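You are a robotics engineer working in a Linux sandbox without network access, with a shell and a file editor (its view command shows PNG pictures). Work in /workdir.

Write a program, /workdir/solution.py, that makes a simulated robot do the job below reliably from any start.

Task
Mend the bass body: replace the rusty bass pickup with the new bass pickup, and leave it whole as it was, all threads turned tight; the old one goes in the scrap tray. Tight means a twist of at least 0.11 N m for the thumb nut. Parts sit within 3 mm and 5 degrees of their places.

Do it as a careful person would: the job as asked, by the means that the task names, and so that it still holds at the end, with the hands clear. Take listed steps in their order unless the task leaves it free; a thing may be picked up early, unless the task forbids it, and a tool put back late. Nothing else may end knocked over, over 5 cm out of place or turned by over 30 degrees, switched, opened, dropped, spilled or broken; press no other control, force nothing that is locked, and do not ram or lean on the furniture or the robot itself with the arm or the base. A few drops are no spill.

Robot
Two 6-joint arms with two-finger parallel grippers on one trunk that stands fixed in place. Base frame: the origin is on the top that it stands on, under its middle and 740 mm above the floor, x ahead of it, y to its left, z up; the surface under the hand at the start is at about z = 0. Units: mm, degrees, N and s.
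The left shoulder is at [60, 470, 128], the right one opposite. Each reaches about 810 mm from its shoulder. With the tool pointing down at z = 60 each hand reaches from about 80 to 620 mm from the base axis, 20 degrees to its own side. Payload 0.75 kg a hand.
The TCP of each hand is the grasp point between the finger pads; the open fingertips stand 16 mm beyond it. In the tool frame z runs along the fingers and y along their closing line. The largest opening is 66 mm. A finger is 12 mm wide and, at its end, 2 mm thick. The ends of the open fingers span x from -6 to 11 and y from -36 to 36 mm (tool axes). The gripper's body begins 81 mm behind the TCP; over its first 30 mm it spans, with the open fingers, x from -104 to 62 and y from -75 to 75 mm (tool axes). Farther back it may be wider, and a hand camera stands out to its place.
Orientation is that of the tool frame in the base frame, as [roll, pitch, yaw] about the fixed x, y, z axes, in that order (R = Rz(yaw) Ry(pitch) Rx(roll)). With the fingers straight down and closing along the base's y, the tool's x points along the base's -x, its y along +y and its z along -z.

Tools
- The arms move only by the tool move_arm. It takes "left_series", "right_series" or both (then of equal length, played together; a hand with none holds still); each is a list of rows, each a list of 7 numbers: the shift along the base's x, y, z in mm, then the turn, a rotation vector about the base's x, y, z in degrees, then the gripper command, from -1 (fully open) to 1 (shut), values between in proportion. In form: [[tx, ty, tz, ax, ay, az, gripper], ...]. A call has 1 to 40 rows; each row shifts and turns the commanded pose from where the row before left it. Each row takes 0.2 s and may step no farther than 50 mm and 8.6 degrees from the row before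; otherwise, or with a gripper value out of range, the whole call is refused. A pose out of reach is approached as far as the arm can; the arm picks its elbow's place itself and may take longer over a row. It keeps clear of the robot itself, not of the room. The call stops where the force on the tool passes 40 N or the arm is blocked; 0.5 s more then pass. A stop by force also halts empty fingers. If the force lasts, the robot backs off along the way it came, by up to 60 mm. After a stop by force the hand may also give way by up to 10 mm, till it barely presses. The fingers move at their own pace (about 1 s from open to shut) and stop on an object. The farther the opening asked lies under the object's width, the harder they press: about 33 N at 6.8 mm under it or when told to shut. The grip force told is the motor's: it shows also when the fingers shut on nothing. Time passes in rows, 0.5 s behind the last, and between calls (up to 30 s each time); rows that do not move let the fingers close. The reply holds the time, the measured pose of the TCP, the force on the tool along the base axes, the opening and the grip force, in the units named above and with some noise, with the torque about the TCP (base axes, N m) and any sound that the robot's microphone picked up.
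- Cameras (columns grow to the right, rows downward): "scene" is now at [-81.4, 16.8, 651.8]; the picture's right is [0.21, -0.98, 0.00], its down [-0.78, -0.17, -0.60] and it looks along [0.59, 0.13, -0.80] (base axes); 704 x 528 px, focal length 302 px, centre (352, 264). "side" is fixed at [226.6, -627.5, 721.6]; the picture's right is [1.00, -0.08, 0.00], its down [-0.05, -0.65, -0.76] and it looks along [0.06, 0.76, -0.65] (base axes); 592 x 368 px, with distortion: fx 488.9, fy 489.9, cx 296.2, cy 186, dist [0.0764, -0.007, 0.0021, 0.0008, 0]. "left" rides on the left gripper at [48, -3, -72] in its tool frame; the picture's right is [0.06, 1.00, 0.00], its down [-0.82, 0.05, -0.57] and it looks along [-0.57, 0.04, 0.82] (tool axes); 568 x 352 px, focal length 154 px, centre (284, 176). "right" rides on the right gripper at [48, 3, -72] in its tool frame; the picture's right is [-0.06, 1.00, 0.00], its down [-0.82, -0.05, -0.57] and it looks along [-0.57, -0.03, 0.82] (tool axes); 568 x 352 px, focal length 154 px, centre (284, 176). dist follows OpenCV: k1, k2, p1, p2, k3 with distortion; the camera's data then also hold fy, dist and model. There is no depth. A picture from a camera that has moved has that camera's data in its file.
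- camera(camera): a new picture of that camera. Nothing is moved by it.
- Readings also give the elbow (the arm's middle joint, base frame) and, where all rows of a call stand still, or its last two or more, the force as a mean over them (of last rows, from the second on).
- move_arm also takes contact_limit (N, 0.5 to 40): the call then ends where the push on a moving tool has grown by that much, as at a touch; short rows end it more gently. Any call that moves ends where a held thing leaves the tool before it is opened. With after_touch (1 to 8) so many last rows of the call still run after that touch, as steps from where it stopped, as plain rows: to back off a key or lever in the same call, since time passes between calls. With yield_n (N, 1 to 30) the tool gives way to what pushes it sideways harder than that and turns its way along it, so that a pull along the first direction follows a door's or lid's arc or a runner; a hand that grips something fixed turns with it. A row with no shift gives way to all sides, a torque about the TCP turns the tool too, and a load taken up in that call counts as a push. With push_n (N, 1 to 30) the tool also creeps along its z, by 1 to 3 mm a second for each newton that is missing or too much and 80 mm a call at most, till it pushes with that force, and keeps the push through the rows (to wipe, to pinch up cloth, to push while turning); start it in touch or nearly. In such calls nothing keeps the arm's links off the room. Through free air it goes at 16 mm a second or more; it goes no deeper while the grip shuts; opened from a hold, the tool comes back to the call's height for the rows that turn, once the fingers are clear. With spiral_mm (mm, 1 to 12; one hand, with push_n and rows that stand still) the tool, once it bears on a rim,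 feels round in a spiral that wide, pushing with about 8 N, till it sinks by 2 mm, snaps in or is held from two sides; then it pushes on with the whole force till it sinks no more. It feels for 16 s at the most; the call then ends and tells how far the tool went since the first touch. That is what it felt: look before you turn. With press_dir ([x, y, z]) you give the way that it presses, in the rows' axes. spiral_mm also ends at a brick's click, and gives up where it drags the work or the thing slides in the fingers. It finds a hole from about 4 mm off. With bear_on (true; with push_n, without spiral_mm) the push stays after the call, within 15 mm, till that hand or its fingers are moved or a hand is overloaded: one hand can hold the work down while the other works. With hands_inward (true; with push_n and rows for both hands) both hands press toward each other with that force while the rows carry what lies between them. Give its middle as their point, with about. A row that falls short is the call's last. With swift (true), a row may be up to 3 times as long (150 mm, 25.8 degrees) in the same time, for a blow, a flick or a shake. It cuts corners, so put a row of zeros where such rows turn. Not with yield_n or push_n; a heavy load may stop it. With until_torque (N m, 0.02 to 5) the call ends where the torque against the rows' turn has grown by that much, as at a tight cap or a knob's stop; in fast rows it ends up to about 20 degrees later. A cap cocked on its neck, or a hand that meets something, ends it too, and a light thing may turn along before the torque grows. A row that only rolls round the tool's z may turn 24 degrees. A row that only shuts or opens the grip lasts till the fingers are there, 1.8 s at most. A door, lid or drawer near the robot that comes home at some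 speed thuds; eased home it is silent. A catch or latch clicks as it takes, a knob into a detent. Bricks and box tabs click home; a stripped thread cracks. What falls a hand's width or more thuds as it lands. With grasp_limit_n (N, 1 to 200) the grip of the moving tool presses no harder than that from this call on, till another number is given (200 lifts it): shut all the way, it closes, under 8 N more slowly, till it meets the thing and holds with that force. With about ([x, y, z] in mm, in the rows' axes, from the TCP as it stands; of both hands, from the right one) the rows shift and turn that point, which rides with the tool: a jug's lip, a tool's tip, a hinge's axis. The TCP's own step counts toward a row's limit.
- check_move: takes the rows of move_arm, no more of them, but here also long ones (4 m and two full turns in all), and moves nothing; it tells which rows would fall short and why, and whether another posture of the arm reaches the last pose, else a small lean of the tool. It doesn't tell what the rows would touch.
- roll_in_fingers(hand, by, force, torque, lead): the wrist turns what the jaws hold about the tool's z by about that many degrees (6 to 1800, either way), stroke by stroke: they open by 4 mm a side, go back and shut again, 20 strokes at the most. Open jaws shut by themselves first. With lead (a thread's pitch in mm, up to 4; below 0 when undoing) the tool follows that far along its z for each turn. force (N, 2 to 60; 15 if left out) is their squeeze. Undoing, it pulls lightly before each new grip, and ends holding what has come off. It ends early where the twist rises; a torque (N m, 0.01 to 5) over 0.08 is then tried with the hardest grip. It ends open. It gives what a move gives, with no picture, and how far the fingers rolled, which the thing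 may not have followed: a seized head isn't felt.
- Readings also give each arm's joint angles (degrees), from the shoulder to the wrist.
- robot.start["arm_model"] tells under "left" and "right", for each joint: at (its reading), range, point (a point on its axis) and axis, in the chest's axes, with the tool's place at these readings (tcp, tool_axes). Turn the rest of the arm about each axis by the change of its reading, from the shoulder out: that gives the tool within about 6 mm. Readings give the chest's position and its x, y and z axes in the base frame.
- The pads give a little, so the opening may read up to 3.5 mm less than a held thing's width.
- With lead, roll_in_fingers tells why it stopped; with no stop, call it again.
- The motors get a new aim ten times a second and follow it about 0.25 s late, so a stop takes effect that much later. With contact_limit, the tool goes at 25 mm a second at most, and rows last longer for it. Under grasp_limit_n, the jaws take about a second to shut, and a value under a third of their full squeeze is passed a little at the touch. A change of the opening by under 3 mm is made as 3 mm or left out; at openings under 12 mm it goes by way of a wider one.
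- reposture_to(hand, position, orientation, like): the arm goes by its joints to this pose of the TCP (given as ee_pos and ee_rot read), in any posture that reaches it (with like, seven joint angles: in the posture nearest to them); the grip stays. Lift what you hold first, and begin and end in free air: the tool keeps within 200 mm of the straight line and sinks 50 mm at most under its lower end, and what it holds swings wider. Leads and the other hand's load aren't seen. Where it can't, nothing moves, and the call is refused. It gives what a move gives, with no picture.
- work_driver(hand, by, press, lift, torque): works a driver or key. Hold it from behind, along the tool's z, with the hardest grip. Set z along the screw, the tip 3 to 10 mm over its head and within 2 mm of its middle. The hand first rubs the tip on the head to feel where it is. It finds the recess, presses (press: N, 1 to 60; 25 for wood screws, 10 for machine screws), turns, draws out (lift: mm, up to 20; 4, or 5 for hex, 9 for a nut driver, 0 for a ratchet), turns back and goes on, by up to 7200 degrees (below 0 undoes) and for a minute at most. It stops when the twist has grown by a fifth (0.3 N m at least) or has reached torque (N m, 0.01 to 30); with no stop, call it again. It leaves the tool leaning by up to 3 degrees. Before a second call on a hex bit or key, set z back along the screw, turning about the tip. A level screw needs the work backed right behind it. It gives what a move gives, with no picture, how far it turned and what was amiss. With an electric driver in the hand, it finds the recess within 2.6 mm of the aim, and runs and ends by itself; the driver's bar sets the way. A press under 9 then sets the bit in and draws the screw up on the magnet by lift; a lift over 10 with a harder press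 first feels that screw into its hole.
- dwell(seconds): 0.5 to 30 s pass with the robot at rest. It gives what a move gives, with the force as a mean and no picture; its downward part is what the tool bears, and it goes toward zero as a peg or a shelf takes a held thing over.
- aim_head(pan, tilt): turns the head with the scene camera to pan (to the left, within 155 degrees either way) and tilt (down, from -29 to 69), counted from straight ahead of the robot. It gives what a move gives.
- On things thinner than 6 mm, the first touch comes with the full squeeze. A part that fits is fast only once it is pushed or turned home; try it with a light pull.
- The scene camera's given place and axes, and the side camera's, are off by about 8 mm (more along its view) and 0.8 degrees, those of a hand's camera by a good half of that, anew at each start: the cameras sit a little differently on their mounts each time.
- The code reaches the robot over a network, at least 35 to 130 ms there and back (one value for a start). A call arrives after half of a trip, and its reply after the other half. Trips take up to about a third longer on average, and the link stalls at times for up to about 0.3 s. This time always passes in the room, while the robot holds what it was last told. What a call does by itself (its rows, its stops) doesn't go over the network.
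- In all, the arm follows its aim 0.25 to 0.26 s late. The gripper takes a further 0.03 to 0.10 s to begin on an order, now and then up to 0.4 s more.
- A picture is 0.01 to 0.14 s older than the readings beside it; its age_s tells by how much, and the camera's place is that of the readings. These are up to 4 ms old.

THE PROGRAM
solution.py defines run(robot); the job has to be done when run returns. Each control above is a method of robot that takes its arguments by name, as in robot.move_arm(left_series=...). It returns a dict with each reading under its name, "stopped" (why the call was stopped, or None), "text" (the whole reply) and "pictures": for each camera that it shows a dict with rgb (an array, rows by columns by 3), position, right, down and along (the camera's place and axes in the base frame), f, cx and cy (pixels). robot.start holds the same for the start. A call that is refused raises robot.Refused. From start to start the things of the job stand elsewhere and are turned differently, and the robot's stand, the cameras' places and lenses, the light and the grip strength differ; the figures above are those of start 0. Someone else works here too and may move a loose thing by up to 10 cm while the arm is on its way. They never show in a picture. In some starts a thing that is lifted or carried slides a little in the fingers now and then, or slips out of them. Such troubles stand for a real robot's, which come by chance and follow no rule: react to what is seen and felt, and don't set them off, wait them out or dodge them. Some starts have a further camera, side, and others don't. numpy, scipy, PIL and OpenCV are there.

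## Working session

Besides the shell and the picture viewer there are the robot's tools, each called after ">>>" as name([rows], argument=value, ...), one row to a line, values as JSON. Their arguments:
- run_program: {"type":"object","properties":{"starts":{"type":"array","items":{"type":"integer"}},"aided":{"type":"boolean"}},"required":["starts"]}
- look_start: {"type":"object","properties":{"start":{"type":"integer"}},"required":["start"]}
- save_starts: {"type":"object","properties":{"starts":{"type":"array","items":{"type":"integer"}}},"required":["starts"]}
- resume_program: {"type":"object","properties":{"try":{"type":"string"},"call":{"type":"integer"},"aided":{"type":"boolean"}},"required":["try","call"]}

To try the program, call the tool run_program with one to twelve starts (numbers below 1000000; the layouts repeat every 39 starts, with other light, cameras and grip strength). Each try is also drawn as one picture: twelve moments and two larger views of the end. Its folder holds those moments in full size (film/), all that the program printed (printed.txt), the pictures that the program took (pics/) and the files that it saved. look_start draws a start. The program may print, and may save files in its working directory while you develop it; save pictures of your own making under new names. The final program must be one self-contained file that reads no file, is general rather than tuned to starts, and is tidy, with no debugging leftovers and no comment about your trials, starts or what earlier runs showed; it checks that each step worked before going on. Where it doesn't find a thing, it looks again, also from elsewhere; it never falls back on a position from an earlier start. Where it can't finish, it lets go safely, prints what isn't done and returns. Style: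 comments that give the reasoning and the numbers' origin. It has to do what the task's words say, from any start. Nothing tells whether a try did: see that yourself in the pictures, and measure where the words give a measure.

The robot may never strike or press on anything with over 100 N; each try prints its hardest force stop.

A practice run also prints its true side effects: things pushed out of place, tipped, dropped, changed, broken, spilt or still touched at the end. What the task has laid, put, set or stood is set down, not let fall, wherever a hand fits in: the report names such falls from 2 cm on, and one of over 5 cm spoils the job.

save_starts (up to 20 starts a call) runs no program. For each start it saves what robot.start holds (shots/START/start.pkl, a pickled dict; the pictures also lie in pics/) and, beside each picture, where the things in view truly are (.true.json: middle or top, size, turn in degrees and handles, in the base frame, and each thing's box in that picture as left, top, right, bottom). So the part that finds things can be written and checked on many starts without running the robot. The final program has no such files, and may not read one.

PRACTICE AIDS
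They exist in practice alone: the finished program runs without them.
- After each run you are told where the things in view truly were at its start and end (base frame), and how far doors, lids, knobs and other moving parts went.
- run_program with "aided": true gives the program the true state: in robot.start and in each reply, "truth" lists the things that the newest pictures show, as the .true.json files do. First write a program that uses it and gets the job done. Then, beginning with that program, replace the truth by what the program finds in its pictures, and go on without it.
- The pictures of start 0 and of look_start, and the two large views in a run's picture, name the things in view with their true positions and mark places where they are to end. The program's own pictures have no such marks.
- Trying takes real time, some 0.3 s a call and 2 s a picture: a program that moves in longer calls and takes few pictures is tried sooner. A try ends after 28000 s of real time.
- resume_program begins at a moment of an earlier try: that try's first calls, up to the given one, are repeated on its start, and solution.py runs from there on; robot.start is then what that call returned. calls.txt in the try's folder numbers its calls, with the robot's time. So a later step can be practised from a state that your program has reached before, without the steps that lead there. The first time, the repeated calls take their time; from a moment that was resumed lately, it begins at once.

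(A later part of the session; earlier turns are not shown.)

```bash
cd /workdir; cat src/40_arm.py
```

```text
# --------------------------------------------------------------------------
# An arm: what it reads, where it truly is, and how to bring it somewhere
# --------------------------------------------------------------------------

JOINTS = [0, 1, 3, 4, 5, 6]     # the third of the seven listed joints doesn't move
# Measured by stepping the arm to and fro, in degrees from shoulder to wrist: how far a joint's
# aim must lead before friction lets it go. Each joint also wanders by about WANDER.
STICK = np.array([0.15, 0.7, 0.3, 0.05, 0.08, 0.1])
WANDER = 0.2
GIVE = np.array([0.19] * 3 + [0.8] * 3)   # degrees a joint yields to 1 N m
DROOP = 4.5                               # degrees the shoulder sinks for each metre of reach
SHOULDER, ELBOW, ROLL = 1, 2, 5


class Arm:
    def __init__(self, cell, name):
        self.cell, self.name = cell, name
        start = cell.robot.start
        model, chest = start["arm_model"][name], at(*start["chest position"])
        chest[:3, :3] = np.transpose(start["chest axes"])
        self.q0, self.limits = np.array(model["at"])[JOINTS], np.array(model["range"])[JOINTS]
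        self.points = carry(chest, np.array(model["point"])[JOINTS])
        self.axes = unit(np.array(model["axis"])[JOINTS] @ chest[:3, :3].T)
        tool = at(*model["tcp"])
        tool[:3, :3] = Rot.from_matrix(np.transpose(model["tool_axes"])).as_matrix()
        self.tool0 = chest @ tool
        self.shoulder = self.points[1]
        self.offsets = np.zeros(6)      # true joint angles minus read ones
        self.rest_error = np.zeros(6)   # what the last picture showed beyond these offsets
        self.sag = np.zeros(6)          # a joint's aim minus its angle, friction aside
        self.side = np.zeros(6)         # the way that each joint last went
        self.fresh = True               # the sag is yet to be learnt
        self.adrift = False             # the robot has changed the aim, which it doesn't report
        self.opening, self.mount, self.has_looked = WIDEST, None, False
        self.take(start)
        self.handed = np.sign(self.slopes[5, ROLL])
        self.aim = DOWN.copy()          # the commanded pose, which the rows step on from
        self.aim[:3, 3] = self.read[:3, 3]

    def forward(self, q):
        """The tool's pose at these joint angles, and its change per degree of each joint."""
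        T, axes, points = np.eye(4), [], []
        for axis, point, angle in zip(self.axes, self.points, q - self.q0):
            axes.append(T[:3, :3] @ axis)
            points.append(carry(T, point))
            turn = twist([0, 0, 0, *(axis * angle)])
            turn[:3, 3] = point - turn[:3, :3] @ point
            T = T @ turn
        T = T @ self.tool0
        return T, np.vstack([np.radians(np.cross(axes, T[:3, 3] - points)).T, np.transpose(axes)])

    def inverse(self, pose, q):
        for _ in range(40):
            T, slopes = self.forward(q)
            step = np.linalg.solve(slopes.T @ slopes + 1e-3 * np.eye(6), slopes.T @ apart(pose, T))
            q = q + step / max(1.0, np.abs(step).max() / 15)
            q[:ROLL] = np.clip(q[:ROLL], *self.limits[:ROLL].T)
            if np.abs(step).max() < 1e-3:
                break
        q[ROLL] = wrap(q[ROLL])
        return q

    def take(self, reply):
        """Take in the readings of a reply."""
        self.read = at(*reply[self.name + "_ee_pos"])
        self.read[:3, :3] = Rot.from_euler("xyz", reply[self.name + "_ee_rot"], degrees=True).as_matrix()
        # The pose is read more finely than the joint angles are.
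        self.q = self.inverse(self.read, np.array(reply[self.name + "_joint angles"])[JOINTS])
        self.gap = reply[self.name + "_finger_gap"]
        self.force = np.array(reply[self.name + "_ft_force"])
        self.torque = np.array(reply[self.name + "_wrist_torque"])
        self.reckon()

    def reckon(self):
        self.modelled, self.slopes = self.forward(self.q + self.offsets)
        self.pose = nudged(self.modelled, self.rest_error)

    def joints_for(self, target):
        """The joint readings at which the tool truly is at `target`."""
        return self.inverse(nudged(target, -self.rest_error), self.q + self.offsets) - self.offsets

    def reaches(self, target):
        """A nearly straight arm can't correct its height, so 22 degrees of elbow are kept."""
        q = self.joints_for(target)
        miss = apart(nudged(self.forward(q + self.offsets)[0], self.rest_error), target)
        return norm(miss) < 0.5 and q[ELBOW] > 22 and abs(q[ROLL]) < 170

    def leaned(self, target, axis=None):
        """`target`, with the fingers leaning outward about their tips as far as the reach needs."""
        best = np.cross(unit((target[:3, 3] - self.shoulder) * [1, 1, 0]), [0, 0, 1])
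        axis = best if axis is None else axis * np.sign(axis @ best)
        for lean in range(0, 46, 3):
            pose = nudged(target @ at(z=TIP), np.r_[0, 0, 0, lean * axis]) @ at(z=-TIP)
            if self.reaches(pose):
                return pose
        return target

    def play(self, path, **options):
        """Play a row for each aim in `path`; returns whether a stop that `options` ask for ended it."""
        grip = float(np.clip(1 - 2 * self.opening / WIDEST, -1, 1))
        for first in range(0, len(path), 40):
            aims = [self.aim] + path[first:first + 40]
            rows = [[*map(float, apart(b, a)), grip] for a, b in zip(aims, aims[1:])]
            reply = self.cell.call("move_arm", **{self.name + "_series": rows}, **options)
            self.aim = aims[-1]
            if reply["stopped"]:        # the robot then aims the arm so that it stays where it is
                self.aim, self.adrift = self.aim_for(self.q, 0), True
            thing = self.load
            if thing and self.gap < 0.7 * thing.width:
                self.cell.lose(thing)
                raise Mishap(f"the {thing.name} slipped out of the fingers")
            if reply["stopped"]:
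                if not options:
                    raise Mishap(f"the {self.name} arm {reply['stopped']}")
                return True
        return False

    def aim_for(self, q, side, torques=0):
        """The aim at which the joints, each coming from its `side`, read q and exert these torques."""
        lead = self.sag + STICK * side + GIVE * torques
        lead[SHOULDER] += DROOP * (np.degrees(self.forward(q)[1][2, SHOULDER]) / 1000 + 0.4)
        return self.forward(q + lead)[0]

    def line(self, start, end, pace):
        """Aims along a straight line, `pace` mm apart, with the wrist kept off its roll stops."""
        roll = self.inverse(end, self.q)[ROLL] - self.inverse(start, self.q)[ROLL]
        roll *= np.sign(self.slopes[3:, ROLL] @ self.pose[:3, 2])
        way = apart(end @ at(yaw=-roll), start)
        turn = norm(way[3:] + roll * start[:3, 2])
        n = int(max(norm(way[:3]) / pace, turn / min(7.5, pace / 2))) + 1
        return [nudged(start, way * s) @ at(yaw=roll * s) for s in np.arange(1, n + 1) / n]

    def move(self, q, side, pace, **options):
        """Bring the joints to the readings q in free air, each from its `side`, and learn their sag."""
        if self.aim_at(self.aim_for(q, side), pace, **options):
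            return True
        if self.adrift:
            self.aim, self.adrift = self.aim_for(self.q, side), np.abs(q - self.q).max() > 1
        elif not self.touches:
            # Once the sag is known, half of a miss is taken up; the other half is as likely the wander.
            self.sag = np.clip(self.sag + (1 if self.fresh else 0.5) * (q - self.q), -5, 5)
        self.side, self.fresh = side, False
        return False

    def go(self, target, pace=25.0, **options):
        if not self.reaches(target):
            raise Mishap(f"the {self.name} arm doesn't reach {target[:3, 3].round()}")
        q = self.joints_for(target)
        side = np.where(np.abs(q - self.q) > WANDER, np.sign(q - self.q), self.side)
        return self.move(q, side, pace, **options)

    def rise_to(self, height, pace=8.0):
        """Lift the fingertips, or the underside of what they hold, to within 4 mm of this height or above."""
        target = self.leaned(at(z=height - self.lowest) @ self.pose)
        for _ in range(5):
            if self.lowest > height - 4:
                return
            self.go(target, pace)
        raise Mishap(f"the {self.name} hand doesn't rise")

    def aim_at(self, aim, pace=2.0, **options):
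        return self.play(self.line(self.aim, aim, pace) + [aim] * 2, **options)

    def dip(self, depth):
        """Lower the tool by the shoulder alone, which keeps it steadiest sideways."""
        q = self.inverse(self.aim, self.q)
        q[SHOULDER] += -depth / self.slopes[2, SHOULDER] + STICK[SHOULDER] * (1 - self.side[SHOULDER])
        self.side[SHOULDER] = 1
        self.aim_at(self.forward(q)[0])

    def touch_down(self, drop):
        """Dip by `drop`, and on until something bears the tool."""
        self.dip(drop)
        for _ in range(8):
            before = self.tips
            if self.touches:
                return
            self.dip(2)
            if self.force[2] > 6 and self.tips > before - 1:
                return
        raise Mishap(f"the {self.name} hand finds no ground")

    def before_dip(self, target, depth):
        """The pose from which a dip of `depth` ends at `target`."""
        return nudged(target, self.slopes[:, SHOULDER] * depth / self.slopes[2, SHOULDER])

    def bear(self, force):
        """Press straight down with this force (pull, below 0); a free tool goes about 1 mm for 1 N."""
        torques = -force * np.degrees(self.slopes[2]) / 1000
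        self.side = np.sign(torques.round(1))
        self.aim_at(self.aim_for(self.q, self.side, torques), 3)

    def comes_up(self):
        """Whether what the jaws hold follows a pull of 8 N. From 13 N on, the whole bass would."""
        start = self.tips
        for pull in (2, 4, 5, 6, 8, 10):
            self.bear(-pull)
            if self.force[2] < -8:
                break
            if self.tips > start + 5:
                return True
        self.bear(0)
        return False

    def feel(self):
        """Let the robot feel round for the hole; 3 mm is twice what the hand misses its aim by."""
        if not self.play([self.aim] * 3, push_n=6, spiral_mm=3, press_dir=[0, 0, -1]):
            # A search that runs out leaves the aim up to 15 mm aside; a stop at a touch brings it back.
            self.aim_at(at(z=-8) @ self.aim, contact_limit=1)
            self.aim, self.adrift = self.aim_for(self.q, 0), True

    @property
    def wound(self):
        """The wrist's roll, counted anticlockwise as seen from above (the arms are mirror images)."""
        return self.q[ROLL] * self.handed

    def wound_to(self, wound, pose, grip):
        """A round thing's pose, turned so that the wrist is wound so far when it holds it by `grip`."""
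        return pose @ at(yaw=wound - self.joints_for(pose @ grip)[ROLL] * self.handed)

    def wind(self, to, pace=22.0, **options):
        """Turn the wrist alone until it is wound so far."""
        return self.roll(to - self.wound, pace, **options)

    def roll(self, by, pace=22.0, **options):
        n = int(abs(by) / pace) + 1
        path = [self.aim @ at(yaw=-by * s) for s in np.arange(1, n + 1) / n]
        return self.play(path + path[-1:], **options)

    def settle(self, target, sideways=1.0, upward=1.5, lean=2.0, turn=1.5, about=TIP, slack=0.0):
        """Edge the tool to within these bounds of `target`, taken at `about` mm along the fingers.

        The shoulder sticks the most, so it is left where it is, at the cost of a little lean.
        Where a dip follows, the tool may be `slack` higher or lower along the dip's way.
        """
        weight = 1 / np.array([sideways, sideways, upward, lean, lean, turn])
        for _ in range(12):
            slopes = self.slopes.copy()
            slopes[:3] += np.radians(np.cross(slopes[3:].T, self.pose[:3, 2] * about)).T
            error = apart(target @ at(z=about), self.pose @ at(z=about))
            error -= slopes[:, SHOULDER] / slopes[2, SHOULDER] * np.clip(error[2], -slack, slack)
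            if max(map(norm, np.split(error * weight, [2, 3, 5]))) < 1 or self.touches:
                return
            free = np.arange(6) != SHOULDER
            step = np.zeros(6)
            step[free] = np.linalg.lstsq(slopes[:, free] * weight[:, None], error * weight, rcond=None)[0]
            if np.abs((error - slopes @ step) * weight).max() > 0.7:
                step = np.linalg.solve(slopes, error)
            side = np.where(np.abs(step) > 0.04, np.sign(step), self.side) * (step != 0)
            self.move(self.q + step, side, 4)

    def jaws(self, opening):
        rows = 3 + int(abs(self.gap - opening) / 12)    # 66 mm take a second, and start late
        self.opening = opening
        self.play([self.aim] * rows)

    @property
    def load(self):
        return next((thing for thing in self.cell.things if thing.on is self), None)

    @property
    def touches(self):
        """Whether the tool bears on something. Friction reads up to 5 N upward, and twice that sideways."""
        return self.force[2] > 10 or norm(self.force) > 20

    @property
    def tips(self):
        """The fingertips' height."""
        return (self.pose @ at(z=TIP))[2, 3]

    @property
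    def lowest(self):
        return self.load.pose[2, 3] if self.load else self.tips

    def picture(self):
        picture = self.cell.picture(self.name)
        picture.pose = self.pose @ self.mount
        for side in (1, -1):
            picture.mask(carry(self.pose, (np.array(FINGER_SHADE) + [0, self.gap / 2, 0]) * [1, side, 1]), 2)
        return picture
```

```bash
cd /workdir; cat src/50_cell.py
```

```text
# --------------------------------------------------------------------------
# The cell: where the arms and the things are, as far as the pictures tell
# --------------------------------------------------------------------------

LIKELY = 0.42       # true parts score 0.5 to 0.9 in a hand's picture, and from 0.4 in the head's coarse one


class Cell:
    def __init__(self, robot):
        self.robot, self.heard = robot, ""
        self.body = body = Thing("bass body", BODY, BASS_SIGN)
        self.tray = Thing("scrap tray", TRAY, TRAY_SIGN)
        # The fingertips stay 2 to 5 mm above whatever a part stands on or in.
        self.guard = Thing("pickguard", GUARD, GUARD_SIGN, at(*REST, 5, 90), 11, at(z=BODY_TOP))
        self.knob = Thing("volume knob", KNOB, KNOB_SIGN, at(z=5), 20,
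                          at(*SHAFT, GUARD_TOP), (body, at(*KNOB_BAY, BODY_TOP)))
        self.nuts = [Thing("thumb nut", NUT, NUT_SIGN, at(z=4), 17, at(*stud, GUARD_TOP), (body, at(*bay, BODY_TOP)))
                     for stud, bay in zip(STUDS, NUT_BAYS)]
        self.old = Thing("rusty pickup", PICKUP, OLD_SIGN, at(z=16), 33)
        self.good = Thing("sound pickup", PICKUP + POLES, NEW_SIGN, at(z=16), 33)
        self.new = Thing("new pickup", PICKUP + POLES, NEW_SIGN, at(z=16), 33,
                         bay=(body, at(*PICKUP_BAY, BODY_TOP, 90)))
        self.all = [body, self.tray, self.guard, self.knob, *self.nuts, self.old, self.good, self.new]
        self.arms = self.left, self.right = Arm(self, "left"), Arm(self, "right")
        # The variances of both arms' joint offsets (degrees), and of the body's x, y and yaw.
        self.doubt = np.diag(np.r_[[1.2, 1, 1.5, 3, 2, 4] * 2, 12, 12, 4] ** 2.0)

    @property
    def things(self):
        """The things that have been found."""
        return [thing for thing in self.all if thing.local is not None]

    @property
    def body_sign(self):
        return BARE_SIGN if self.guard in self.things and not self.guard.seated else BASS_SIGN

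    def call(self, control, **arguments):
        try:
            reply = getattr(self.robot, control)(**arguments)
        except self.robot.Refused as refusal:
            raise Mishap(f"{control} was refused: {refusal}") from refusal
        self.heard += " ".join(line for line in reply["text"].splitlines() if line.startswith("heard"))
        for arm in self.arms:
            arm.take(reply)
        return reply

    def picture(self, camera):
        return Picture(self.robot.camera(camera=camera)["pictures"][camera])

    def overview(self, xy):
        """Turn the head toward a place on the table, and take its picture."""
        eye = self.robot.start["pictures"]["scene"]["position"]
        x, y = np.subtract(xy, eye[:2])
        pan, tilt = np.degrees([np.arctan2(y, x), np.arctan2(eye[2], np.hypot(x, y))])
        self.call("aim_head", pan=float(pan), tilt=float(min(tilt, 66)))
        return self.picture("scene")

    def other(self, arm):
        return self.arms[arm is self.left]

    def ground(self, pose):
        """What lies under a pose, and its height there."""
        def within(thing, xy, size):
            return (np.abs(carry(inv(thing.pose), pose[:3, 3])[:2] - xy) < np.divide(size, 2)).all()

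        def over(thing):
            return thing.prisms[0].distance(carry(inv(thing.pose), pose[:3, 3])) <= 0

        if within(self.body, POCKET, (60, 62)):
            return self.body, CAVITY_FLOOR
        if not (self.old.seated or self.new.seated) and within(self.body, self.old.seat[:2, 3], (76, 18)):
            return self.body, CAVITY_FLOOR
        if over(self.body):
            return self.body, GUARD_TOP if self.guard.seated and over(self.guard) else BODY_TOP
        if self.tray in self.things and within(self.tray, (0, 0), (104, 124)):
            return self.tray, TRAY_FLOOR
        return None, 0.0

    def seat_of(self, thing):
        return self.body.pose @ thing.seat

    def seat(self, thing, height=None):
        """Note that a part is in its seat; a nut may stand at any height on its stud."""
        thing.put(level(self.seat_of(thing), height or thing.seat[2, 3]), self.body, True)

    def lose(self, thing):
        """Note that a part has left the fingers: it has stayed in its seat, or else fallen straight down."""
        if thing.seated:
            self.seat(thing, np.clip(thing.pose[2, 3], thing.seat[2, 3], thing.seat[2, 3] + 5))
        else:
            support, height = self.ground(thing.pose)
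            thing.put(level(thing.pose, height), support)
            thing.fallen = True
            if thing is self.old:
                thing.false_leads = [self.seat_of(thing)] * int(aside(thing.pose, self.seat_of(thing)) > 50)

    def look(self, arm):
        """Take a picture with a hand's camera, and learn from the bass in it where that hand is."""
        picture, away = arm.picture(), aside(arm.pose, self.body.pose)
        if away > 240:      # from so far, too little of the bass shows to be trusted
            return picture
        fixed = [self.body] + [thing for thing in self.things if thing.seated and thing.on is self.body]

        def fit(sigma, reaches):
            # A true fit lays 0.6 to 0.95 of the marks on edges. A held pickguard shades the body and
            # lends it false edges.
            hand = picture.pose @ inv(arm.mount)
            motion, hits = picture.fit_things(fixed, self.things, hand, sigma, reaches)
            picture.sure = share(hits) > (0.72 if arm.load is self.guard else 0.55) and hits.sum() > 50
            if picture.sure:
                self.learn(arm, inv(motion) @ hand)
            return hits

        hits = fit([3, 3, 3, 1, 1, 1], (6, 4, 2, 2)) if arm.has_looked else np.zeros(200)
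        if not picture.sure and len(hits) > 100 and share(hits) < (0.35 if arm.load else 0.55):
            # Much of the bass should show and doesn't: it has been moved, or the hand is read far off.
            rough = [8, 8, 8, 3, 3, 4], (20, 14, 9, 6, 4, 2, 2)
            if arm.has_looked:
                self.doubt[12:, 12:] += np.diag([20, 20, 5]) ** 2
            fit(*rough)
            if not picture.sure:
                pose = picture.search(self.body_sign, self.body.pose[:2, 3], 0, 130)[0][1]
                picture.pose = self.body.pose @ inv(pose) @ picture.pose
                fit(*rough)
            picture.amiss = not picture.sure and share(hits) < 0.35
        picture.pose = arm.pose @ arm.mount
        return picture

    def learn(self, arm, seen):
        """Share out how far a hand is seen from where it was reckoned (a Kalman filter).

        The joint offsets explain a hand's error to about 1.5 mm and 0.4 degrees. What is left
        over is kept too, since it holds as long as the hand stays nearby.
        """
        on_body, first = inv(self.body.pose) @ seen, 6 * self.arms.index(arm)
        x, y = seen[:2, 3] - self.body.pose[:2, 3]
        H = np.zeros((6, 15))
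        H[:, first:first + 6] = arm.slopes
        H[[0, 1, 0, 1, 5], [12, 13, 14, 14, 14]] = -1, -1, y, -x, -1
        self.doubt += np.diag(np.r_[[0.02] * 12, 0.5, 0.5, 0.15] ** 2)     # the body slides as it is worked on
        gain = self.doubt @ H.T @ inv(H @ self.doubt @ H.T + np.diag([1.5, 1.5, 2, 0.5, 0.5, 0.3]) ** 2)
        change = gain @ apart(seen, arm.modelled)
        self.doubt -= gain @ H @ self.doubt
        self.body.local = nudged(self.body.pose, [*change[12:14], 0, 0, 0, change[14]])
        for each, part in zip(self.arms, (change[:6], change[6:12])):
            each.offsets += part
            each.reckon()
        arm.rest_error, arm.has_looked = apart(self.body.pose @ on_body, arm.modelled), True
        arm.reckon()

    def refit(self, thing, picture, least=0.55):
        """Correct a thing's pose by its outline; the share of it that fits, or 0 and no change."""
        reaches = 8, 5, 3, 2, 2
        if thing is self.old:
            return self.match_rust(picture)
        if thing.on in self.arms:
            # Between the jaws it can only slide, and swing about their closing line.
            pivot = thing.on.pose @ at(z=TIP)
            sigma = [0.7, 0.3, 3, 0, 0, 0] if thing.round else [4, 0.5, 3, 1, 5, 0.7]
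        elif thing is self.tray:
            pivot, sigma, reaches, least = thing.pose, [10, 10, 3, 1, 1, 5], (22, 14, *reaches), 0.7
        else:
            # Small round parts tell nothing of their depth. For the others, height and tilt take up
            # the camera's error.
            pivot = thing.pose
            sigma = [4, 4, 0.3, 0, 0, 0] if thing.round else [5, 5, 3, 1.5, 1.5, 5]
        motion, hits = picture.fit_things([thing], self.things, pivot, sigma, reaches)
        pose = motion @ thing.pose
        if share(hits) < least or hits.sum() < 13 or abs(pose[2, 3] - thing.pose[2, 3]) > 12:
            return 0.0
        thing.put(pose, thing.on, thing.seated)
        return share(hits)

    def match_rust(self, picture):
        """Correct the loose rusty pickup's place by its colour; the score, or 0 and no change.

        Its outline is faint against the tray, and after a fall it may lie on any side. It is counted
        as low as it can be, so that the jaws get it whether it has sunk into its cavity or not.
        """
        old, floor = self.old, self.ground(self.old.pose)[1]
        score, pose = self.search(old, picture, old.pose[:2, 3], floor, 12)[0]
        if score < LIKELY:
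            return 0.0
        pose = pose @ at(yaw=180 * (abs(yaw_of(inv(old.pose) @ pose)) > 90))
        support = self.ground(pose)[0]
        old.put(level(pose, CAVITY_FLOOR + 1 if support is self.body else 0), support)
        return score + 0.1

    def search(self, thing, picture, centre, floor, half):
        if thing is self.old:       # brass and bare wood look much like rust
            for nut in self.nuts:
                picture.mask(carry(nut.pose, raised(ring(0, 0, 11), 6)), 5)
            picture.mask(carry(self.body.pose, raised(rect(*POCKET, 66, 80), BODY_TOP)), 5)
            if any(aside(lead, self.seat_of(thing)) < 25 for lead in thing.false_leads):
                picture.mask(carry(self.seat_of(thing), raised(rect(0, 0, 94, 36), BODY_TOP - CAVITY_FLOOR)), 5)
        return picture.search(thing.sign, centre, floor, half, [arm.load for arm in self.arms if arm.load])

    def taken(self, thing, pose):
        """Whether another of the small parts is known to be at this place."""
        large = self.body, self.guard, self.tray
        return thing not in large and any(
            aside(pose, other.pose) < min(thing.sign.radius, other.sign.radius, 22) + 8
            for other in self.things if other not in (thing, *large) and other.on not in self.arms)

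    def candidates(self, thing, picture, centre, half, least=LIKELY):
        """Poses in which `thing` may lie within `half` of `centre`, the likeliest first."""
        found = []
        for floor in (0.0,) if thing is self.tray else (0.0, CAVITY_FLOOR, BODY_TOP):
            for score, pose in self.search(thing, picture, centre, floor, half):
                support, height = self.ground(pose)
                height *= support is not thing
                if score > least and abs(height - floor) < 5 and not self.taken(thing, pose):
                    found.append((score - self.distrust(thing, pose), level(pose, height)))
        return [pose for _, pose in sorted(found, key=lambda item: -item[0])]

    def distrust(self, thing, pose):
        return 0.15 * sum(aside(pose, lead) < 15 for lead in thing.false_leads)

    def spot(self, thing, picture, place):
        """Search a hand's picture for a loose thing near a place, and take the pose that fits best."""
        last = thing.pose if thing in self.things else None
        poses = self.candidates(thing, picture, place[:2, 3], 130)[:3]
        if thing is self.tray:      # with its far half hidden, its sides are easily mixed up
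            poses += [pose @ at(yaw=90) for pose in poses[:1]]
        fits = [(0.5, thing.on, thing.local)]
        for pose in poses + [last] * (last is not None):
            thing.put(pose, None if thing is self.tray else self.ground(pose)[0])
            fit = self.refit(thing, picture) - self.distrust(thing, thing.pose)
            # Of fits that are nearly as good, the one near its last place wins.
            stayed = last is not None and aside(thing.pose, last) < 15
            fits.append((fit + 0.15 * stayed, thing.on, thing.local))
        for pose in poses[:1] + [place] if thing.fallen and thing in (self.guard, self.new) else ():
            thing.put(pose, self.ground(pose)[0])
            for _ in range(2):
                thing.put(picture.tumble(thing, self.things), thing.on)
            # With so much freedom, half of the outline fits nearly anywhere.
            if thing.pose[2, 2] > np.cos(np.radians(40)) and not self.taken(thing, thing.pose):
                fit = self.refit(thing, picture, 0.72) - self.distrust(thing, thing.pose)
                fits.append((fit, thing.on, thing.local))
        fit, thing.on, thing.local = max(fits, key=lambda item: item[0])
        return fit > 0.5
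```

```bash
cd /workdir; cat src/60_job.py
```

```text
# --------------------------------------------------------------------------
# Handling: finding, taking, carrying, putting down and fitting in
# --------------------------------------------------------------------------

# The highest thing on the bass, the knob, ends at 63, and a long move may sag by 16 mm.
CLEAR = 86.0
BENCH = (330, 0)    # the middle of the space that both arms reach


class Hands(Cell):
    def hand_at(self, pose, tips):
        return level(pose, tips + TIP) @ DOWN

    def travel(self, arm, target):
        """Take the hand to a pose above everything."""
        arm.rise_to(CLEAR)
        arm.go(arm.leaned(target), 12 if arm.load else 25)

    def withdraw(self, arm):
        """Out of the other hand's way, and out of the head's view of the bass."""
        self.travel(arm, self.hand_at(at(250, 0.6 * arm.shoulder[1]), 100 if arm.load else 180))

    def oversee(self, arm):
        """To where the hand's camera sees all of the bass."""
        self.travel(arm, self.hand_at(self.body.pose @ at(20, 0.05 * arm.shoulder[1]), 100 if arm.load else 140))

    def handiest(self, arm, poses, grip):
        """Of poses that are as good as each other, the one that leaves the wrist the most roll."""
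        return min(poses, key=lambda pose: abs(arm.joints_for(pose @ grip)[ROLL]))

    def find_body(self, scene):
        """Take the bass from a picture of the head, where it scores 0.5 or so if it shows."""
        score, pose = scene.search(self.body_sign, BENCH, 0, 300)[0]
        if score > 0.3:
            self.body.local = pose
            self.doubt[12:, 12:] += np.diag([12, 12, 4]) ** 2
        return score > 0.3

    def look_at_bass(self, arm):
        """Look, and where the bass doesn't show as it should, search for it anew."""
        picture = self.look(arm)
        if not picture.amiss:
            return picture
        self.withdraw(arm)
        self.find_body(self.overview(BENCH))
        self.oversee(arm)
        self.look(arm)
        raise Mishap("the bass body wasn't where it was last seen")

    def places_to_look(self, thing, arm):
        """Where it was last, then what the head sees, then all the table within the arm's reach."""
        if thing in self.things:
            last, half = thing.pose, 160
            yield last
        else:
            last, half = at(300, 0.6 * arm.shoulder[1]), 330
        # The arm hides part of the table from the head, so the head looks twice.
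        order = 1 if aside(last, self.body.pose) > 200 else -1
        for step_aside in (self.oversee, self.withdraw)[::order]:
            step_aside(arm)
            yield from self.candidates(thing, self.overview(last[:2, 3]), last[:2, 3], half, 0.35)[:2]
        stations = [at(x, y * np.sign(arm.shoulder[1])) for x in (160, 310, 460) for y in (-170, 0, 170, 320, 470)]
        yield from sorted(stations, key=lambda station: aside(station, last))

    def find(self, thing, arm):
        """Find a loose thing with a hand's camera, which sees best on its own side of the fingers.

        Returns the picture that shows it.
        """
        for place in self.places_to_look(thing, arm):
            view = arm.leaned(self.hand_at(at(place[0, 3] + 15, place[1, 3]), CLEAR + 9))
            if arm.reaches(view) and aside(view, self.other(arm).pose) > 150:       # a gripper is that wide
                self.travel(arm, view)
                picture = self.look(arm)
                if self.spot(thing, picture, place):
                    return picture
        raise Trouble(f"the {thing.name} is nowhere to be seen")

    def grip_for(self, thing, arm, wound):
        """The tool's pose in the thing's frame, and the way that it comes down from.

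        A thing that looks the same when turned is counted as turned.
        """
        hold = thing.hold @ twist([0, 0, -abs(thing.slant) / 7, thing.slant, 0, 0])     # for the higher finger
        grip = hold @ at(z=TIP) @ DOWN
        if thing.round:
            pose = at(*thing.pose[:3, 3], yaw_of(self.body.pose))
            thing.put(pose if wound is None else arm.wound_to(wound, pose, grip), thing.on, thing.seated)
        elif thing is not self.guard and not thing.seated:
            thing.put(self.handiest(arm, [thing.pose, thing.pose @ at(yaw=180)], grip), thing.on)
        # If the arm has to lean to lift the thing, it leans about the closing line from the start.
        lifted = level(thing.pose, CLEAR)
        return inv(lifted) @ arm.leaned(lifted @ grip, (lifted @ grip)[:3, 1]), hold[:3, 2]

    def take(self, thing, arm, wound=None):
        """Shut the jaws on a thing. A nut is taken with the wrist `wound` so far, ready for a stroke."""
        if thing.on is arm:
            return
        arm.opening = thing.width + 16
        if not thing.seated:
            self.find(thing, arm)
        grip, way = self.grip_for(thing, arm, wound)
        above = thing.height - thing.hold[2, 3] + 10 + abs(thing.slant) / 3

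        def over(height):
            return thing.pose @ at(*way * height) @ grip

        def descend(height, pace):
            """Go down, by feel where it isn't known what stands beside the thing; whether nothing was met."""
            known = thing.on is self.body and not thing.fallen
            if not arm.go(over(height), pace, **({} if known else {"contact_limit": 15})):
                return True
            if arm.tips < thing.pose[2, 3] + thing.height and height < above:       # low enough to take it
                return False
            # Leaning by 20 degrees stands a finger's back upright. The torque hints which one has touched.
            if thing in (self.old, self.new):
                thing.slant = -thing.slant or np.copysign(20, arm.torque @ thing.pose[:3, 0])
            raise Mishap(f"something stands in the way to the {thing.name}")

        def check(needed):
            picture = self.look_at_bass(arm) if thing.on is self.body else self.look(arm)
            if not thing.seated and not self.refit(thing, picture, 0.45) and needed:
                thing.false_leads.append(thing.pose)
                raise Mishap(f"the {thing.name} is no longer where it was seen")

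        if aside(over(0), arm.pose) > 25 or norm(apart(over(0), arm.pose)[3:]) > 20:
            self.travel(arm, over(max(above, CLEAR - (thing.pose @ thing.hold)[2, 3])))
            check(False)
        for _ in range(4):
            descend(above, 10)
            check(True)
            # The open jaws clear the thing by 8 mm; half of that must be left before they go down.
            if aside(over(above), arm.pose) < 4:
                break
        else:
            raise Mishap(f"the hand doesn't come to rest over the {thing.name}")
        if descend(1, 5):
            check(thing in (self.new, self.guard))      # the others are hard to see in the fingers' shade
            arm.settle(over(0))
        arm.jaws(0)
        # The rusty pickup may be taken any way up, and is 27 mm high.
        if abs(arm.gap - thing.width / np.cos(np.radians(thing.slant))) > (9 if thing is self.old else 3.5):
            thing.seated = False
            thing.false_leads.append(thing.pose)
            raise Mishap(f"the jaws missed the {thing.name}")
        thing.put(thing.pose, arm, thing.seated)
        thing.local = at(y=-(thing.local @ thing.hold)[1, 3]) @ thing.local     # the jaws centre it
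        thing.fallen = False
        if thing.round and not thing.seated and aside(thing.pose, self.seat_of(thing)) < 6:
            thing.seated = not arm.comes_up()       # it may be fast after all

    def let_go(self, thing, support, seated=False):
        """An arm that has lost track of its aim may spring aside, so it opens its jaws wider."""
        arm = thing.on
        thing.put(thing.pose, support, seated)
        arm.jaws(thing.width + (28 if arm.adrift else 16))
        arm.rise_to(thing.pose[2, 3] + thing.height + 12)

    def bring(self, thing, goal):
        """Lift a held thing and carry it level until it is over `goal`."""
        arm, height = thing.on, CLEAR
        if thing.round and min(aside(thing.pose, self.body.pose @ end) for end in (thing.seat, thing.bay[1])) < 15:
            # Between its seat and its bay, nothing is higher than its own stud or shaft.
            height = 10 + (SHAFT_TOP if thing is self.knob else STUD_TOP)
        thing.seated = False
        arm.rise_to(height, 5)
        arm.go(arm.leaned(level(goal, height) @ inv(thing.local)), 12)

    def lower(self, thing, goal):
        """Stand a held thing on `goal`. The last 9 mm go by feel, as it may have slid down in the fingers."""
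        arm = thing.on
        arm.go(arm.leaned(arm.before_dip(goal @ inv(thing.local), 9)), 5)
        arm.touch_down(thing.pose[2, 3] - goal[2, 3] - 2)

    def lay(self, thing, support, goal):
        self.lower(thing, goal)
        self.let_go(thing, support)
        thing.put(level(thing.pose, goal[2, 3]), support)
        thing.slant = 0.0

    def put_by(self, thing):
        """Carry a held part to its bay and leave it there."""
        support, place = thing.bay

        def goal():
            return support.pose @ place if support else place

        self.bring(thing, goal())
        if support:
            self.refit(thing, self.look_at_bass(thing.on))
        self.lay(thing, support, goal())

    def fit_in(self, thing, place, rim, slack, **bounds):
        """Lower a held thing past a rim, until it is within `slack` of `place` on the body.

        It goes down with a few newtons, and feels round only where it is held up. Feeling round
        in a hole drags the body about, so after a search twice the slack is allowed.
        """
        arm, depth = thing.on, place[2, 3]

        def target():
            return arm.before_dip(level(self.body.pose @ place, rim) @ inv(thing.local), 4)

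        for _ in range(3):
            arm.go(at(z=4) @ target(), 5)
            self.refit(thing, self.look(arm))
            arm.settle(target(), 0.8, 1.2, about=thing.local[2, 3], slack=2, **bounds)
            arm.dip(arm.lowest - rim + 3)
            if aside(thing.pose, self.body.pose @ place) < 2:
                break
        searches, push = 0, 5
        while arm.lowest > depth + slack:
            before = arm.lowest
            arm.bear(push)
            if arm.lowest < max(before - 1.2, depth + slack):
                push = 5
            elif arm.force[2] < 6 and push < 11:    # only the joints' friction holds it up
                push += 3
            elif searches and arm.lowest < depth + 2 * slack:
                break
            elif searches == 2:
                self.misfit(thing)
            else:
                arm.feel()
                searches, push = searches + 1, 5
        if aside(thing.pose, self.body.pose @ place) > 6:       # it has sunk beside its place
            self.misfit(thing)

    def misfit(self, thing):
        """A part that twice won't go in may sit askew in the fingers, so it is put by and taken anew."""
        thing.misfits += 1
        if thing.misfits % 2 == 0 and thing.bay:
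            self.put_by(thing)
        raise Mishap(f"the {thing.name} didn't go in")

    def leave_seated(self, thing):
        """Let go of a part that has been fitted in, and see that it neither stands proud nor lies askew."""
        arm = thing.on
        self.let_go(thing, self.body)
        arm.rise_to(CLEAR)
        thing.local = thing.seat
        fit = self.refit(thing, self.look(arm))
        # A part that is caught on a rim or a stud stands 10 mm or more proud there.
        proud = carry(inv(thing.seat) @ thing.local, raised(thing.prisms[0].corners))[:, 2].max()
        if not fit or proud > 5 or aside(thing.local, thing.seat) > 3.5:
            raise Mishap(f"the {thing.name} doesn't sit in its place")
        self.seat(thing)

    def attempt(self, arm, step, *arguments):
        """Do a step, and begin it again from what is then seen and felt if it goes amiss."""
        for _ in range(8):
            try:
                return step(*arguments)
            except Mishap as mishap:
                print(f"{mishap}; trying again")
                self.back_off(arm)
        raise Trouble("it went amiss eight times")

    def back_off(self, arm):
        try:
            if arm.load and arm.load.seated:
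                self.lose(arm.load)
            if not arm.load:
                arm.jaws(min(max(arm.gap + 10, 32), WIDEST))
            arm.rise_to(CLEAR, 5)
        except Mishap as mishap:
            print(mishap)

    def free_hand(self, arm):
        """Set down whatever the hand still holds, and take the hand away."""
        self.back_off(arm)
        thing = arm.load
        if thing and thing.bay:
            try:
                self.put_by(thing)
            finally:
                thing.bay = None        # if it can't be got there, it is set down where it is
        elif thing:
            support, height = self.ground(thing.pose)
            self.lay(thing, support, level(thing.pose, height))
        self.withdraw(arm)


# --------------------------------------------------------------------------
# The job
# --------------------------------------------------------------------------

STROKE = 162.0      # the wrist rolls 170 degrees either way


class Job(Hands):
    def nearer(self, thing):
        return min(self.arms, key=lambda arm: norm(self.seat_of(thing)[:3, 3] - arm.shoulder))

    def survey(self):
        for arm in self.arms:
            picture = Picture(self.robot.start["pictures"][arm.name])
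            for _ in range(4):
                arm.mount = find_mount(picture, arm.read, arm.gap)
                if arm.mount is not None:
                    break
                arm.go(at(x=-30) @ arm.pose @ at(yaw=25))       # the fingers need a lighter ground
                picture = self.picture(arm.name)
            else:
                raise Trouble(f"the {arm.name} camera doesn't show its fingers")
        scene = Picture(self.robot.start["pictures"]["scene"])
        for _ in range(3):
            if self.find_body(scene) and self.size_up():
                return
            for arm in self.arms:
                self.withdraw(arm)
            scene = self.overview(BENCH)
        raise Trouble("the bass body is nowhere to be seen")

    def size_up(self):
        """Look at the bass with both hands, and tell the rusty pickup from the sound one."""
        for thing in (self.guard, self.knob, *self.nuts):
            self.seat(thing)
        for arm in self.arms[::-1]:
            self.withdraw(self.other(arm))
            self.oversee(arm)
            picture = self.look(arm)
            if not picture.sure:
                return False

        def rust(seat):
            top = picture.from_above((self.body.pose @ seat)[:2, 3], PICKUP_TOP, 12, 2)[1]
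            return np.mean(np.log(top[..., 0] + 10) - np.log(top[..., 2] + 10))

        self.good.seat, self.old.seat = sorted((at(*cavity, CAVITY_FLOOR) for cavity in CAVITIES), key=rust)
        self.new.seat = self.old.seat
        self.seat(self.good)
        self.seat(self.old)
        return True

    def knob_off(self, arm):
        self.take(self.knob, arm)
        if self.knob.seated:
            self.pull_knob(arm, self.other(arm))
        self.put_by(self.knob)

    def pull_knob(self, arm, helper):
        """The pull would lift the body, so the other hand holds it down, leaning out of the way."""
        def post(tips):
            return self.body.pose @ at(-62, -35, tips) @ twist([0, 0, 0, 30, 0, 0]) @ DOWN @ at(z=-TIP)

        helper.opening = 0
        self.travel(helper, post(100))
        try:
            self.look(helper)
            helper.go(post(GUARD_TOP + 8), 8)
            self.look(helper)
            helper.dip(helper.tips - GUARD_TOP + 2)
            start = arm.tips
            for pull in range(8, 36, 4):
                if pull % 8 == 0:
                    helper.bear(16 + pull / 2)
                arm.bear(-pull)
                # A knob that has come off rises with no more than the joints' friction.
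                if arm.tips > start + 5 and arm.force[2] > -11:
                    break
            else:
                arm.bear(0)
                raise Mishap("the volume knob didn't come off")
            self.knob.seated = False
            arm.go(level(self.knob.pose, SHAFT_TOP + 10) @ inv(self.knob.local), 5)
        finally:
            helper.go(post(100), 10)
            self.withdraw(helper)

    def nut_off(self, nut, arm):
        """Undo a nut stroke by stroke; a light pull after each lifts it as soon as it is free."""
        for _ in range(14):     # its 6.4 turns of thread take 8 strokes
            self.take(nut, arm, -STROKE if nut.seated else None)
            if not nut.seated:
                return self.put_by(nut)
            height = nut.pose[2, 3] + PITCH * (STROKE - arm.wound) / 360
            arm.bear(0)
            arm.wind(STROKE)
            if arm.comes_up():
                nut.seated = False
                return self.put_by(nut)
            self.end_stroke(nut, min(height, THREAD_TOP), -STROKE)
        raise Trouble("a thumb nut doesn't come off")

    def end_stroke(self, nut, height, wound):
        """Let go of a nut on its stud, and wind the wrist back above it."""
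        arm = nut.on
        self.let_go(nut, self.body, True)
        self.seat(nut, height)
        arm.wind(wound)

    def free_spot(self):
        """A bare piece of table for the pickguard, near the body and on the right arm's side, if there is one."""
        points, colours, seen = self.overview((150, -200)).from_above((150, -200), 0, 320, 4)
        soft = cv2.GaussianBlur(np.log(colours + 10), (0, 0), 1)
        edges = np.hypot(*np.gradient(soft, axis=(0, 1))).max(-1) > 0.05
        room = np.zeros((81, 81), np.float32)
        turned = curve(GUARD_LINE, 80) @ self.body.pose[:2, :2].T
        cv2.fillPoly(room, [np.int32(turned / 4 + 40.5)], 1)
        clutter = cv2.filter2D(np.float32(edges | ~seen), -1, cv2.dilate(room, np.ones((7, 7))))
        way = norm(points[..., :2] - self.body.pose[:2, 3], axis=2)
        cost = np.where((np.abs(points[..., :2] - (150, -200)) < 150).all(-1), clutter + 0.1 * way, np.inf)
        cell = np.unravel_index(cost.argmin(), cost.shape)
        return at(*points[cell][:2], 0, yaw_of(self.body.pose)), clutter[cell] < 40

    def guard_off(self, arm):
        guard = self.guard
        self.take(guard, arm)
        spot, bare = self.free_spot()
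        self.bring(guard, spot)
        if bare:
            # It rests on the table but stays in the hand, which keeps its place in the fingers known.
            guard.bay = None, spot
            self.lower(guard, spot)
            arm.bear(1)

    def scrap(self, arm):
        old, tray = self.old, self.tray

        def goal():
            options = [level(tray.pose, TRAY_FLOOR) @ at(yaw=yaw) for yaw in (90, -90)]
            return self.handiest(arm, options, inv(old.local))

        def tray_stays():
            before = tray.pose
            if not self.refit(tray, self.look(arm)):
                self.find(tray, arm)
            return aside(before, tray.pose) < 10 and aside(old.pose, tray.pose) < 25

        if tray not in self.things:
            self.find(tray, arm)
        self.take(old, arm)
        for _ in range(4):
            self.bring(old, goal())
            if tray_stays():
                break
        else:
            raise Mishap("the scrap tray doesn't stay under the hand")
        self.lay(old, tray, goal())
        seen = self.spot(old, self.find(tray, arm), tray.pose)
        corners = carry(inv(tray.pose) @ old.pose, raised(PICKUP[1].corners))
        if not seen or tray.prisms[0].distance(corners).max() > 0:
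            raise Mishap("the rusty pickup isn't in the scrap tray")

    def new_in(self, arm):
        new = self.new
        self.take(new, arm)
        if new.slant:       # taken aslant, it sits askew in the fingers
            self.put_by(new)
            self.take(new, arm)
        self.bring(new, self.seat_of(new))
        self.refit(new, self.look_at_bass(arm))
        # Half a degree moves its ends by 0.4 mm.
        self.fit_in(new, new.seat, BODY_TOP, 3, lean=1.2, turn=0.6)
        arm.bear(4)
        self.leave_seated(new)

    def guard_on(self, arm):
        guard = self.guard
        self.take(guard, arm)
        # The guard hides the body from the hand's camera, so the hand first looks from beside it.
        self.bring(guard, self.body.pose @ at(x=-110))
        self.refit(guard, self.look_at_bass(arm))
        self.bring(guard, self.body.pose)
        self.fit_in(guard, guard.seat, SHAFT_TOP, 2.5, lean=0.8, turn=0.4)
        arm.bear(3)
        self.leave_seated(guard)

    def nut_on(self, nut, arm):
        if not nut.seated:
            self.take(nut, arm)
        if not nut.seated:
            self.start_thread(nut, arm)
        for _ in range(14):
            self.take(nut, arm, STROKE)
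            height = max(nut.pose[2, 3] - PITCH * (STROKE + arm.wound) / 360, GUARD_TOP)
            arm.bear(1)
            felt = arm.wind(-STROKE, 12, until_torque=0.1) and self.tighten(arm)
            if felt:
                self.let_go(nut, self.body, True)
                self.seat(nut, height)
                if height > GUARD_TOP + 2:      # tight with three strokes still to go: it sits crooked
                    self.nut_off(nut, arm)
                    raise Mishap("a thumb nut bound before it was down")
                self.seat(nut)
                return print(f"thumb nut tightened with {felt:.2f} N m")
            arm.bear(0)
            self.end_stroke(nut, height, STROKE)
        raise Trouble("a thumb nut doesn't get tight")

    def start_thread(self, nut, arm):
        """Set a held nut on its stud and give it one stroke, after which it must bear a pull."""
        arm.rise_to(STUD_TOP + 10, 5)
        arm.wind(STROKE)        # the hand sinks as its camera swings round, so this is done off the stud
        place = inv(self.body.pose) @ arm.wound_to(STROKE, self.seat_of(nut), inv(nut.local))
        self.bring(nut, self.body.pose @ place)
        self.refit(nut, self.look_at_bass(arm))
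        self.fit_in(nut, level(place, THREAD_TOP), STUD_TOP, 1.3, turn=4)
        arm.bear(5)
        nut.seated = True
        arm.wind(-STROKE)
        if arm.comes_up():
            nut.seated = False
            self.misfit(nut)
        self.end_stroke(nut, THREAD_TOP - PITCH * 2 * STROKE / 360, STROKE)

    def tighten(self, arm):
        """Turn on in small steps until the twist is twice the 0.11 N m asked for; None if it isn't.

        The twist grows by 0.0125 N m a degree, its reading is off by up to 0.06, and the fingers
        slip at about 0.4. The jaws must open with the twist still on, or they would undo it.
        """
        felt = [0.0]
        while len(felt) < 16 and arm.wound > -STROKE - 2 and arm.gap > arm.load.width - 2:
            arm.roll(-4)
            felt.append(arm.torque[2])
            if np.mean(felt[-2:]) > 0.24 or (len(felt) > 6 and np.mean(felt[-5:]) > 0.18):
                return np.mean(felt[-2:])
        return None

    def knob_on(self, arm):
        knob = self.knob
        if not knob.seated:
            self.take(knob, arm)
            if knob.seated:     # it bore a pull, so it is home
                return self.let_go(knob, self.body, True)
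            self.heard = ""
            self.bring(knob, self.seat_of(knob))
            self.refit(knob, self.look_at_bass(arm))
            # It slips on freely but for the last 2 mm. A hard push before that would tip it over.
            self.fit_in(knob, at(z=2) @ knob.seat, SHAFT_TOP - 1, 3)
            knob.seated = True
            for push in (8, 12, 16):        # from 20 N on, it would slide and turn in the fingers
                if "snap" not in self.heard:
                    arm.bear(push)
            arm.bear(2)
            self.let_go(knob, self.body, True)
            self.seat(knob)
        if "snap" not in self.heard:
            self.press_knob(arm)

    def press_knob(self, arm):
        """A knob that needs more than the grip can pass on is pressed home with the shut fingertips."""
        top = GUARD_TOP + 22
        self.travel(arm, self.hand_at(self.knob.pose, top + 15))
        arm.jaws(0)
        self.look_at_bass(arm)
        arm.settle(arm.before_dip(self.hand_at(self.knob.pose, top) @ at(x=-2.5), 5), slack=2)
        arm.touch_down(arm.tips - top)
        for push in range(12, 40, 3):
            if "snap" in self.heard or abs(arm.tips - top) > 4:
                break
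            arm.bear(push)
        arm.rise_to(CLEAR)
        if "snap" not in self.heard:
            self.knob.seated = False
            raise Mishap("the volume knob didn't snap home")

    def steps(self):
        """The steps in their order: what each is called, what does it, and with what; the arm comes last."""
        return [("take the volume knob off", self.knob_off, self.nearer(self.knob)),
                *[("take a thumb nut off", self.nut_off, nut, self.nearer(nut)) for nut in self.nuts],
                ("lift the pickguard off", self.guard_off, self.right),
                ("put the rusty pickup in the scrap tray", self.scrap, self.left),
                ("put the new pickup in", self.new_in, self.left),
                ("put the pickguard back", self.guard_on, self.right),
                *[("screw a thumb nut tight", self.nut_on, nut, self.nearer(nut)) for nut in self.nuts[::-1]],
                ("press the volume knob on", self.knob_on, self.nearer(self.knob))]

    def work(self):
        while self.to_do:
            _, step, *arguments = self.to_do[0]
            other = self.other(arguments[-1])
            if not other.load and aside(other.pose, self.body.pose) < 230:
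                self.attempt(other, self.withdraw, other)
            try:
                self.attempt(arguments[-1], step, *arguments)
            except Trouble:
                # A rusty pickup that has gone astray needn't keep the bass in pieces; it is tried again last.
                if step != self.scrap or self.old.on not in (None, self.tray) or len(self.to_do) == 1:
                    raise
                self.to_do.append(self.to_do[0])
            self.to_do.pop(0)


def run(robot):
    job = Job(robot)
    job.to_do = [("change the pickup",)]
    try:
        job.survey()
        job.to_do = job.steps()
        job.work()
        print("The bass has its new pickup and is whole again.")
    except Exception as trouble:    # whatever it is, nothing may be left hanging in a hand
        print(f"Stopped: {trouble}. Not done: " + "; ".join(step[0] for step in job.to_do))
    for arm in job.arms:
        try:
            job.attempt(arm, job.free_hand, arm)
        except Trouble:
            print(f"The {arm.name} hand couldn't be taken clear.")
```

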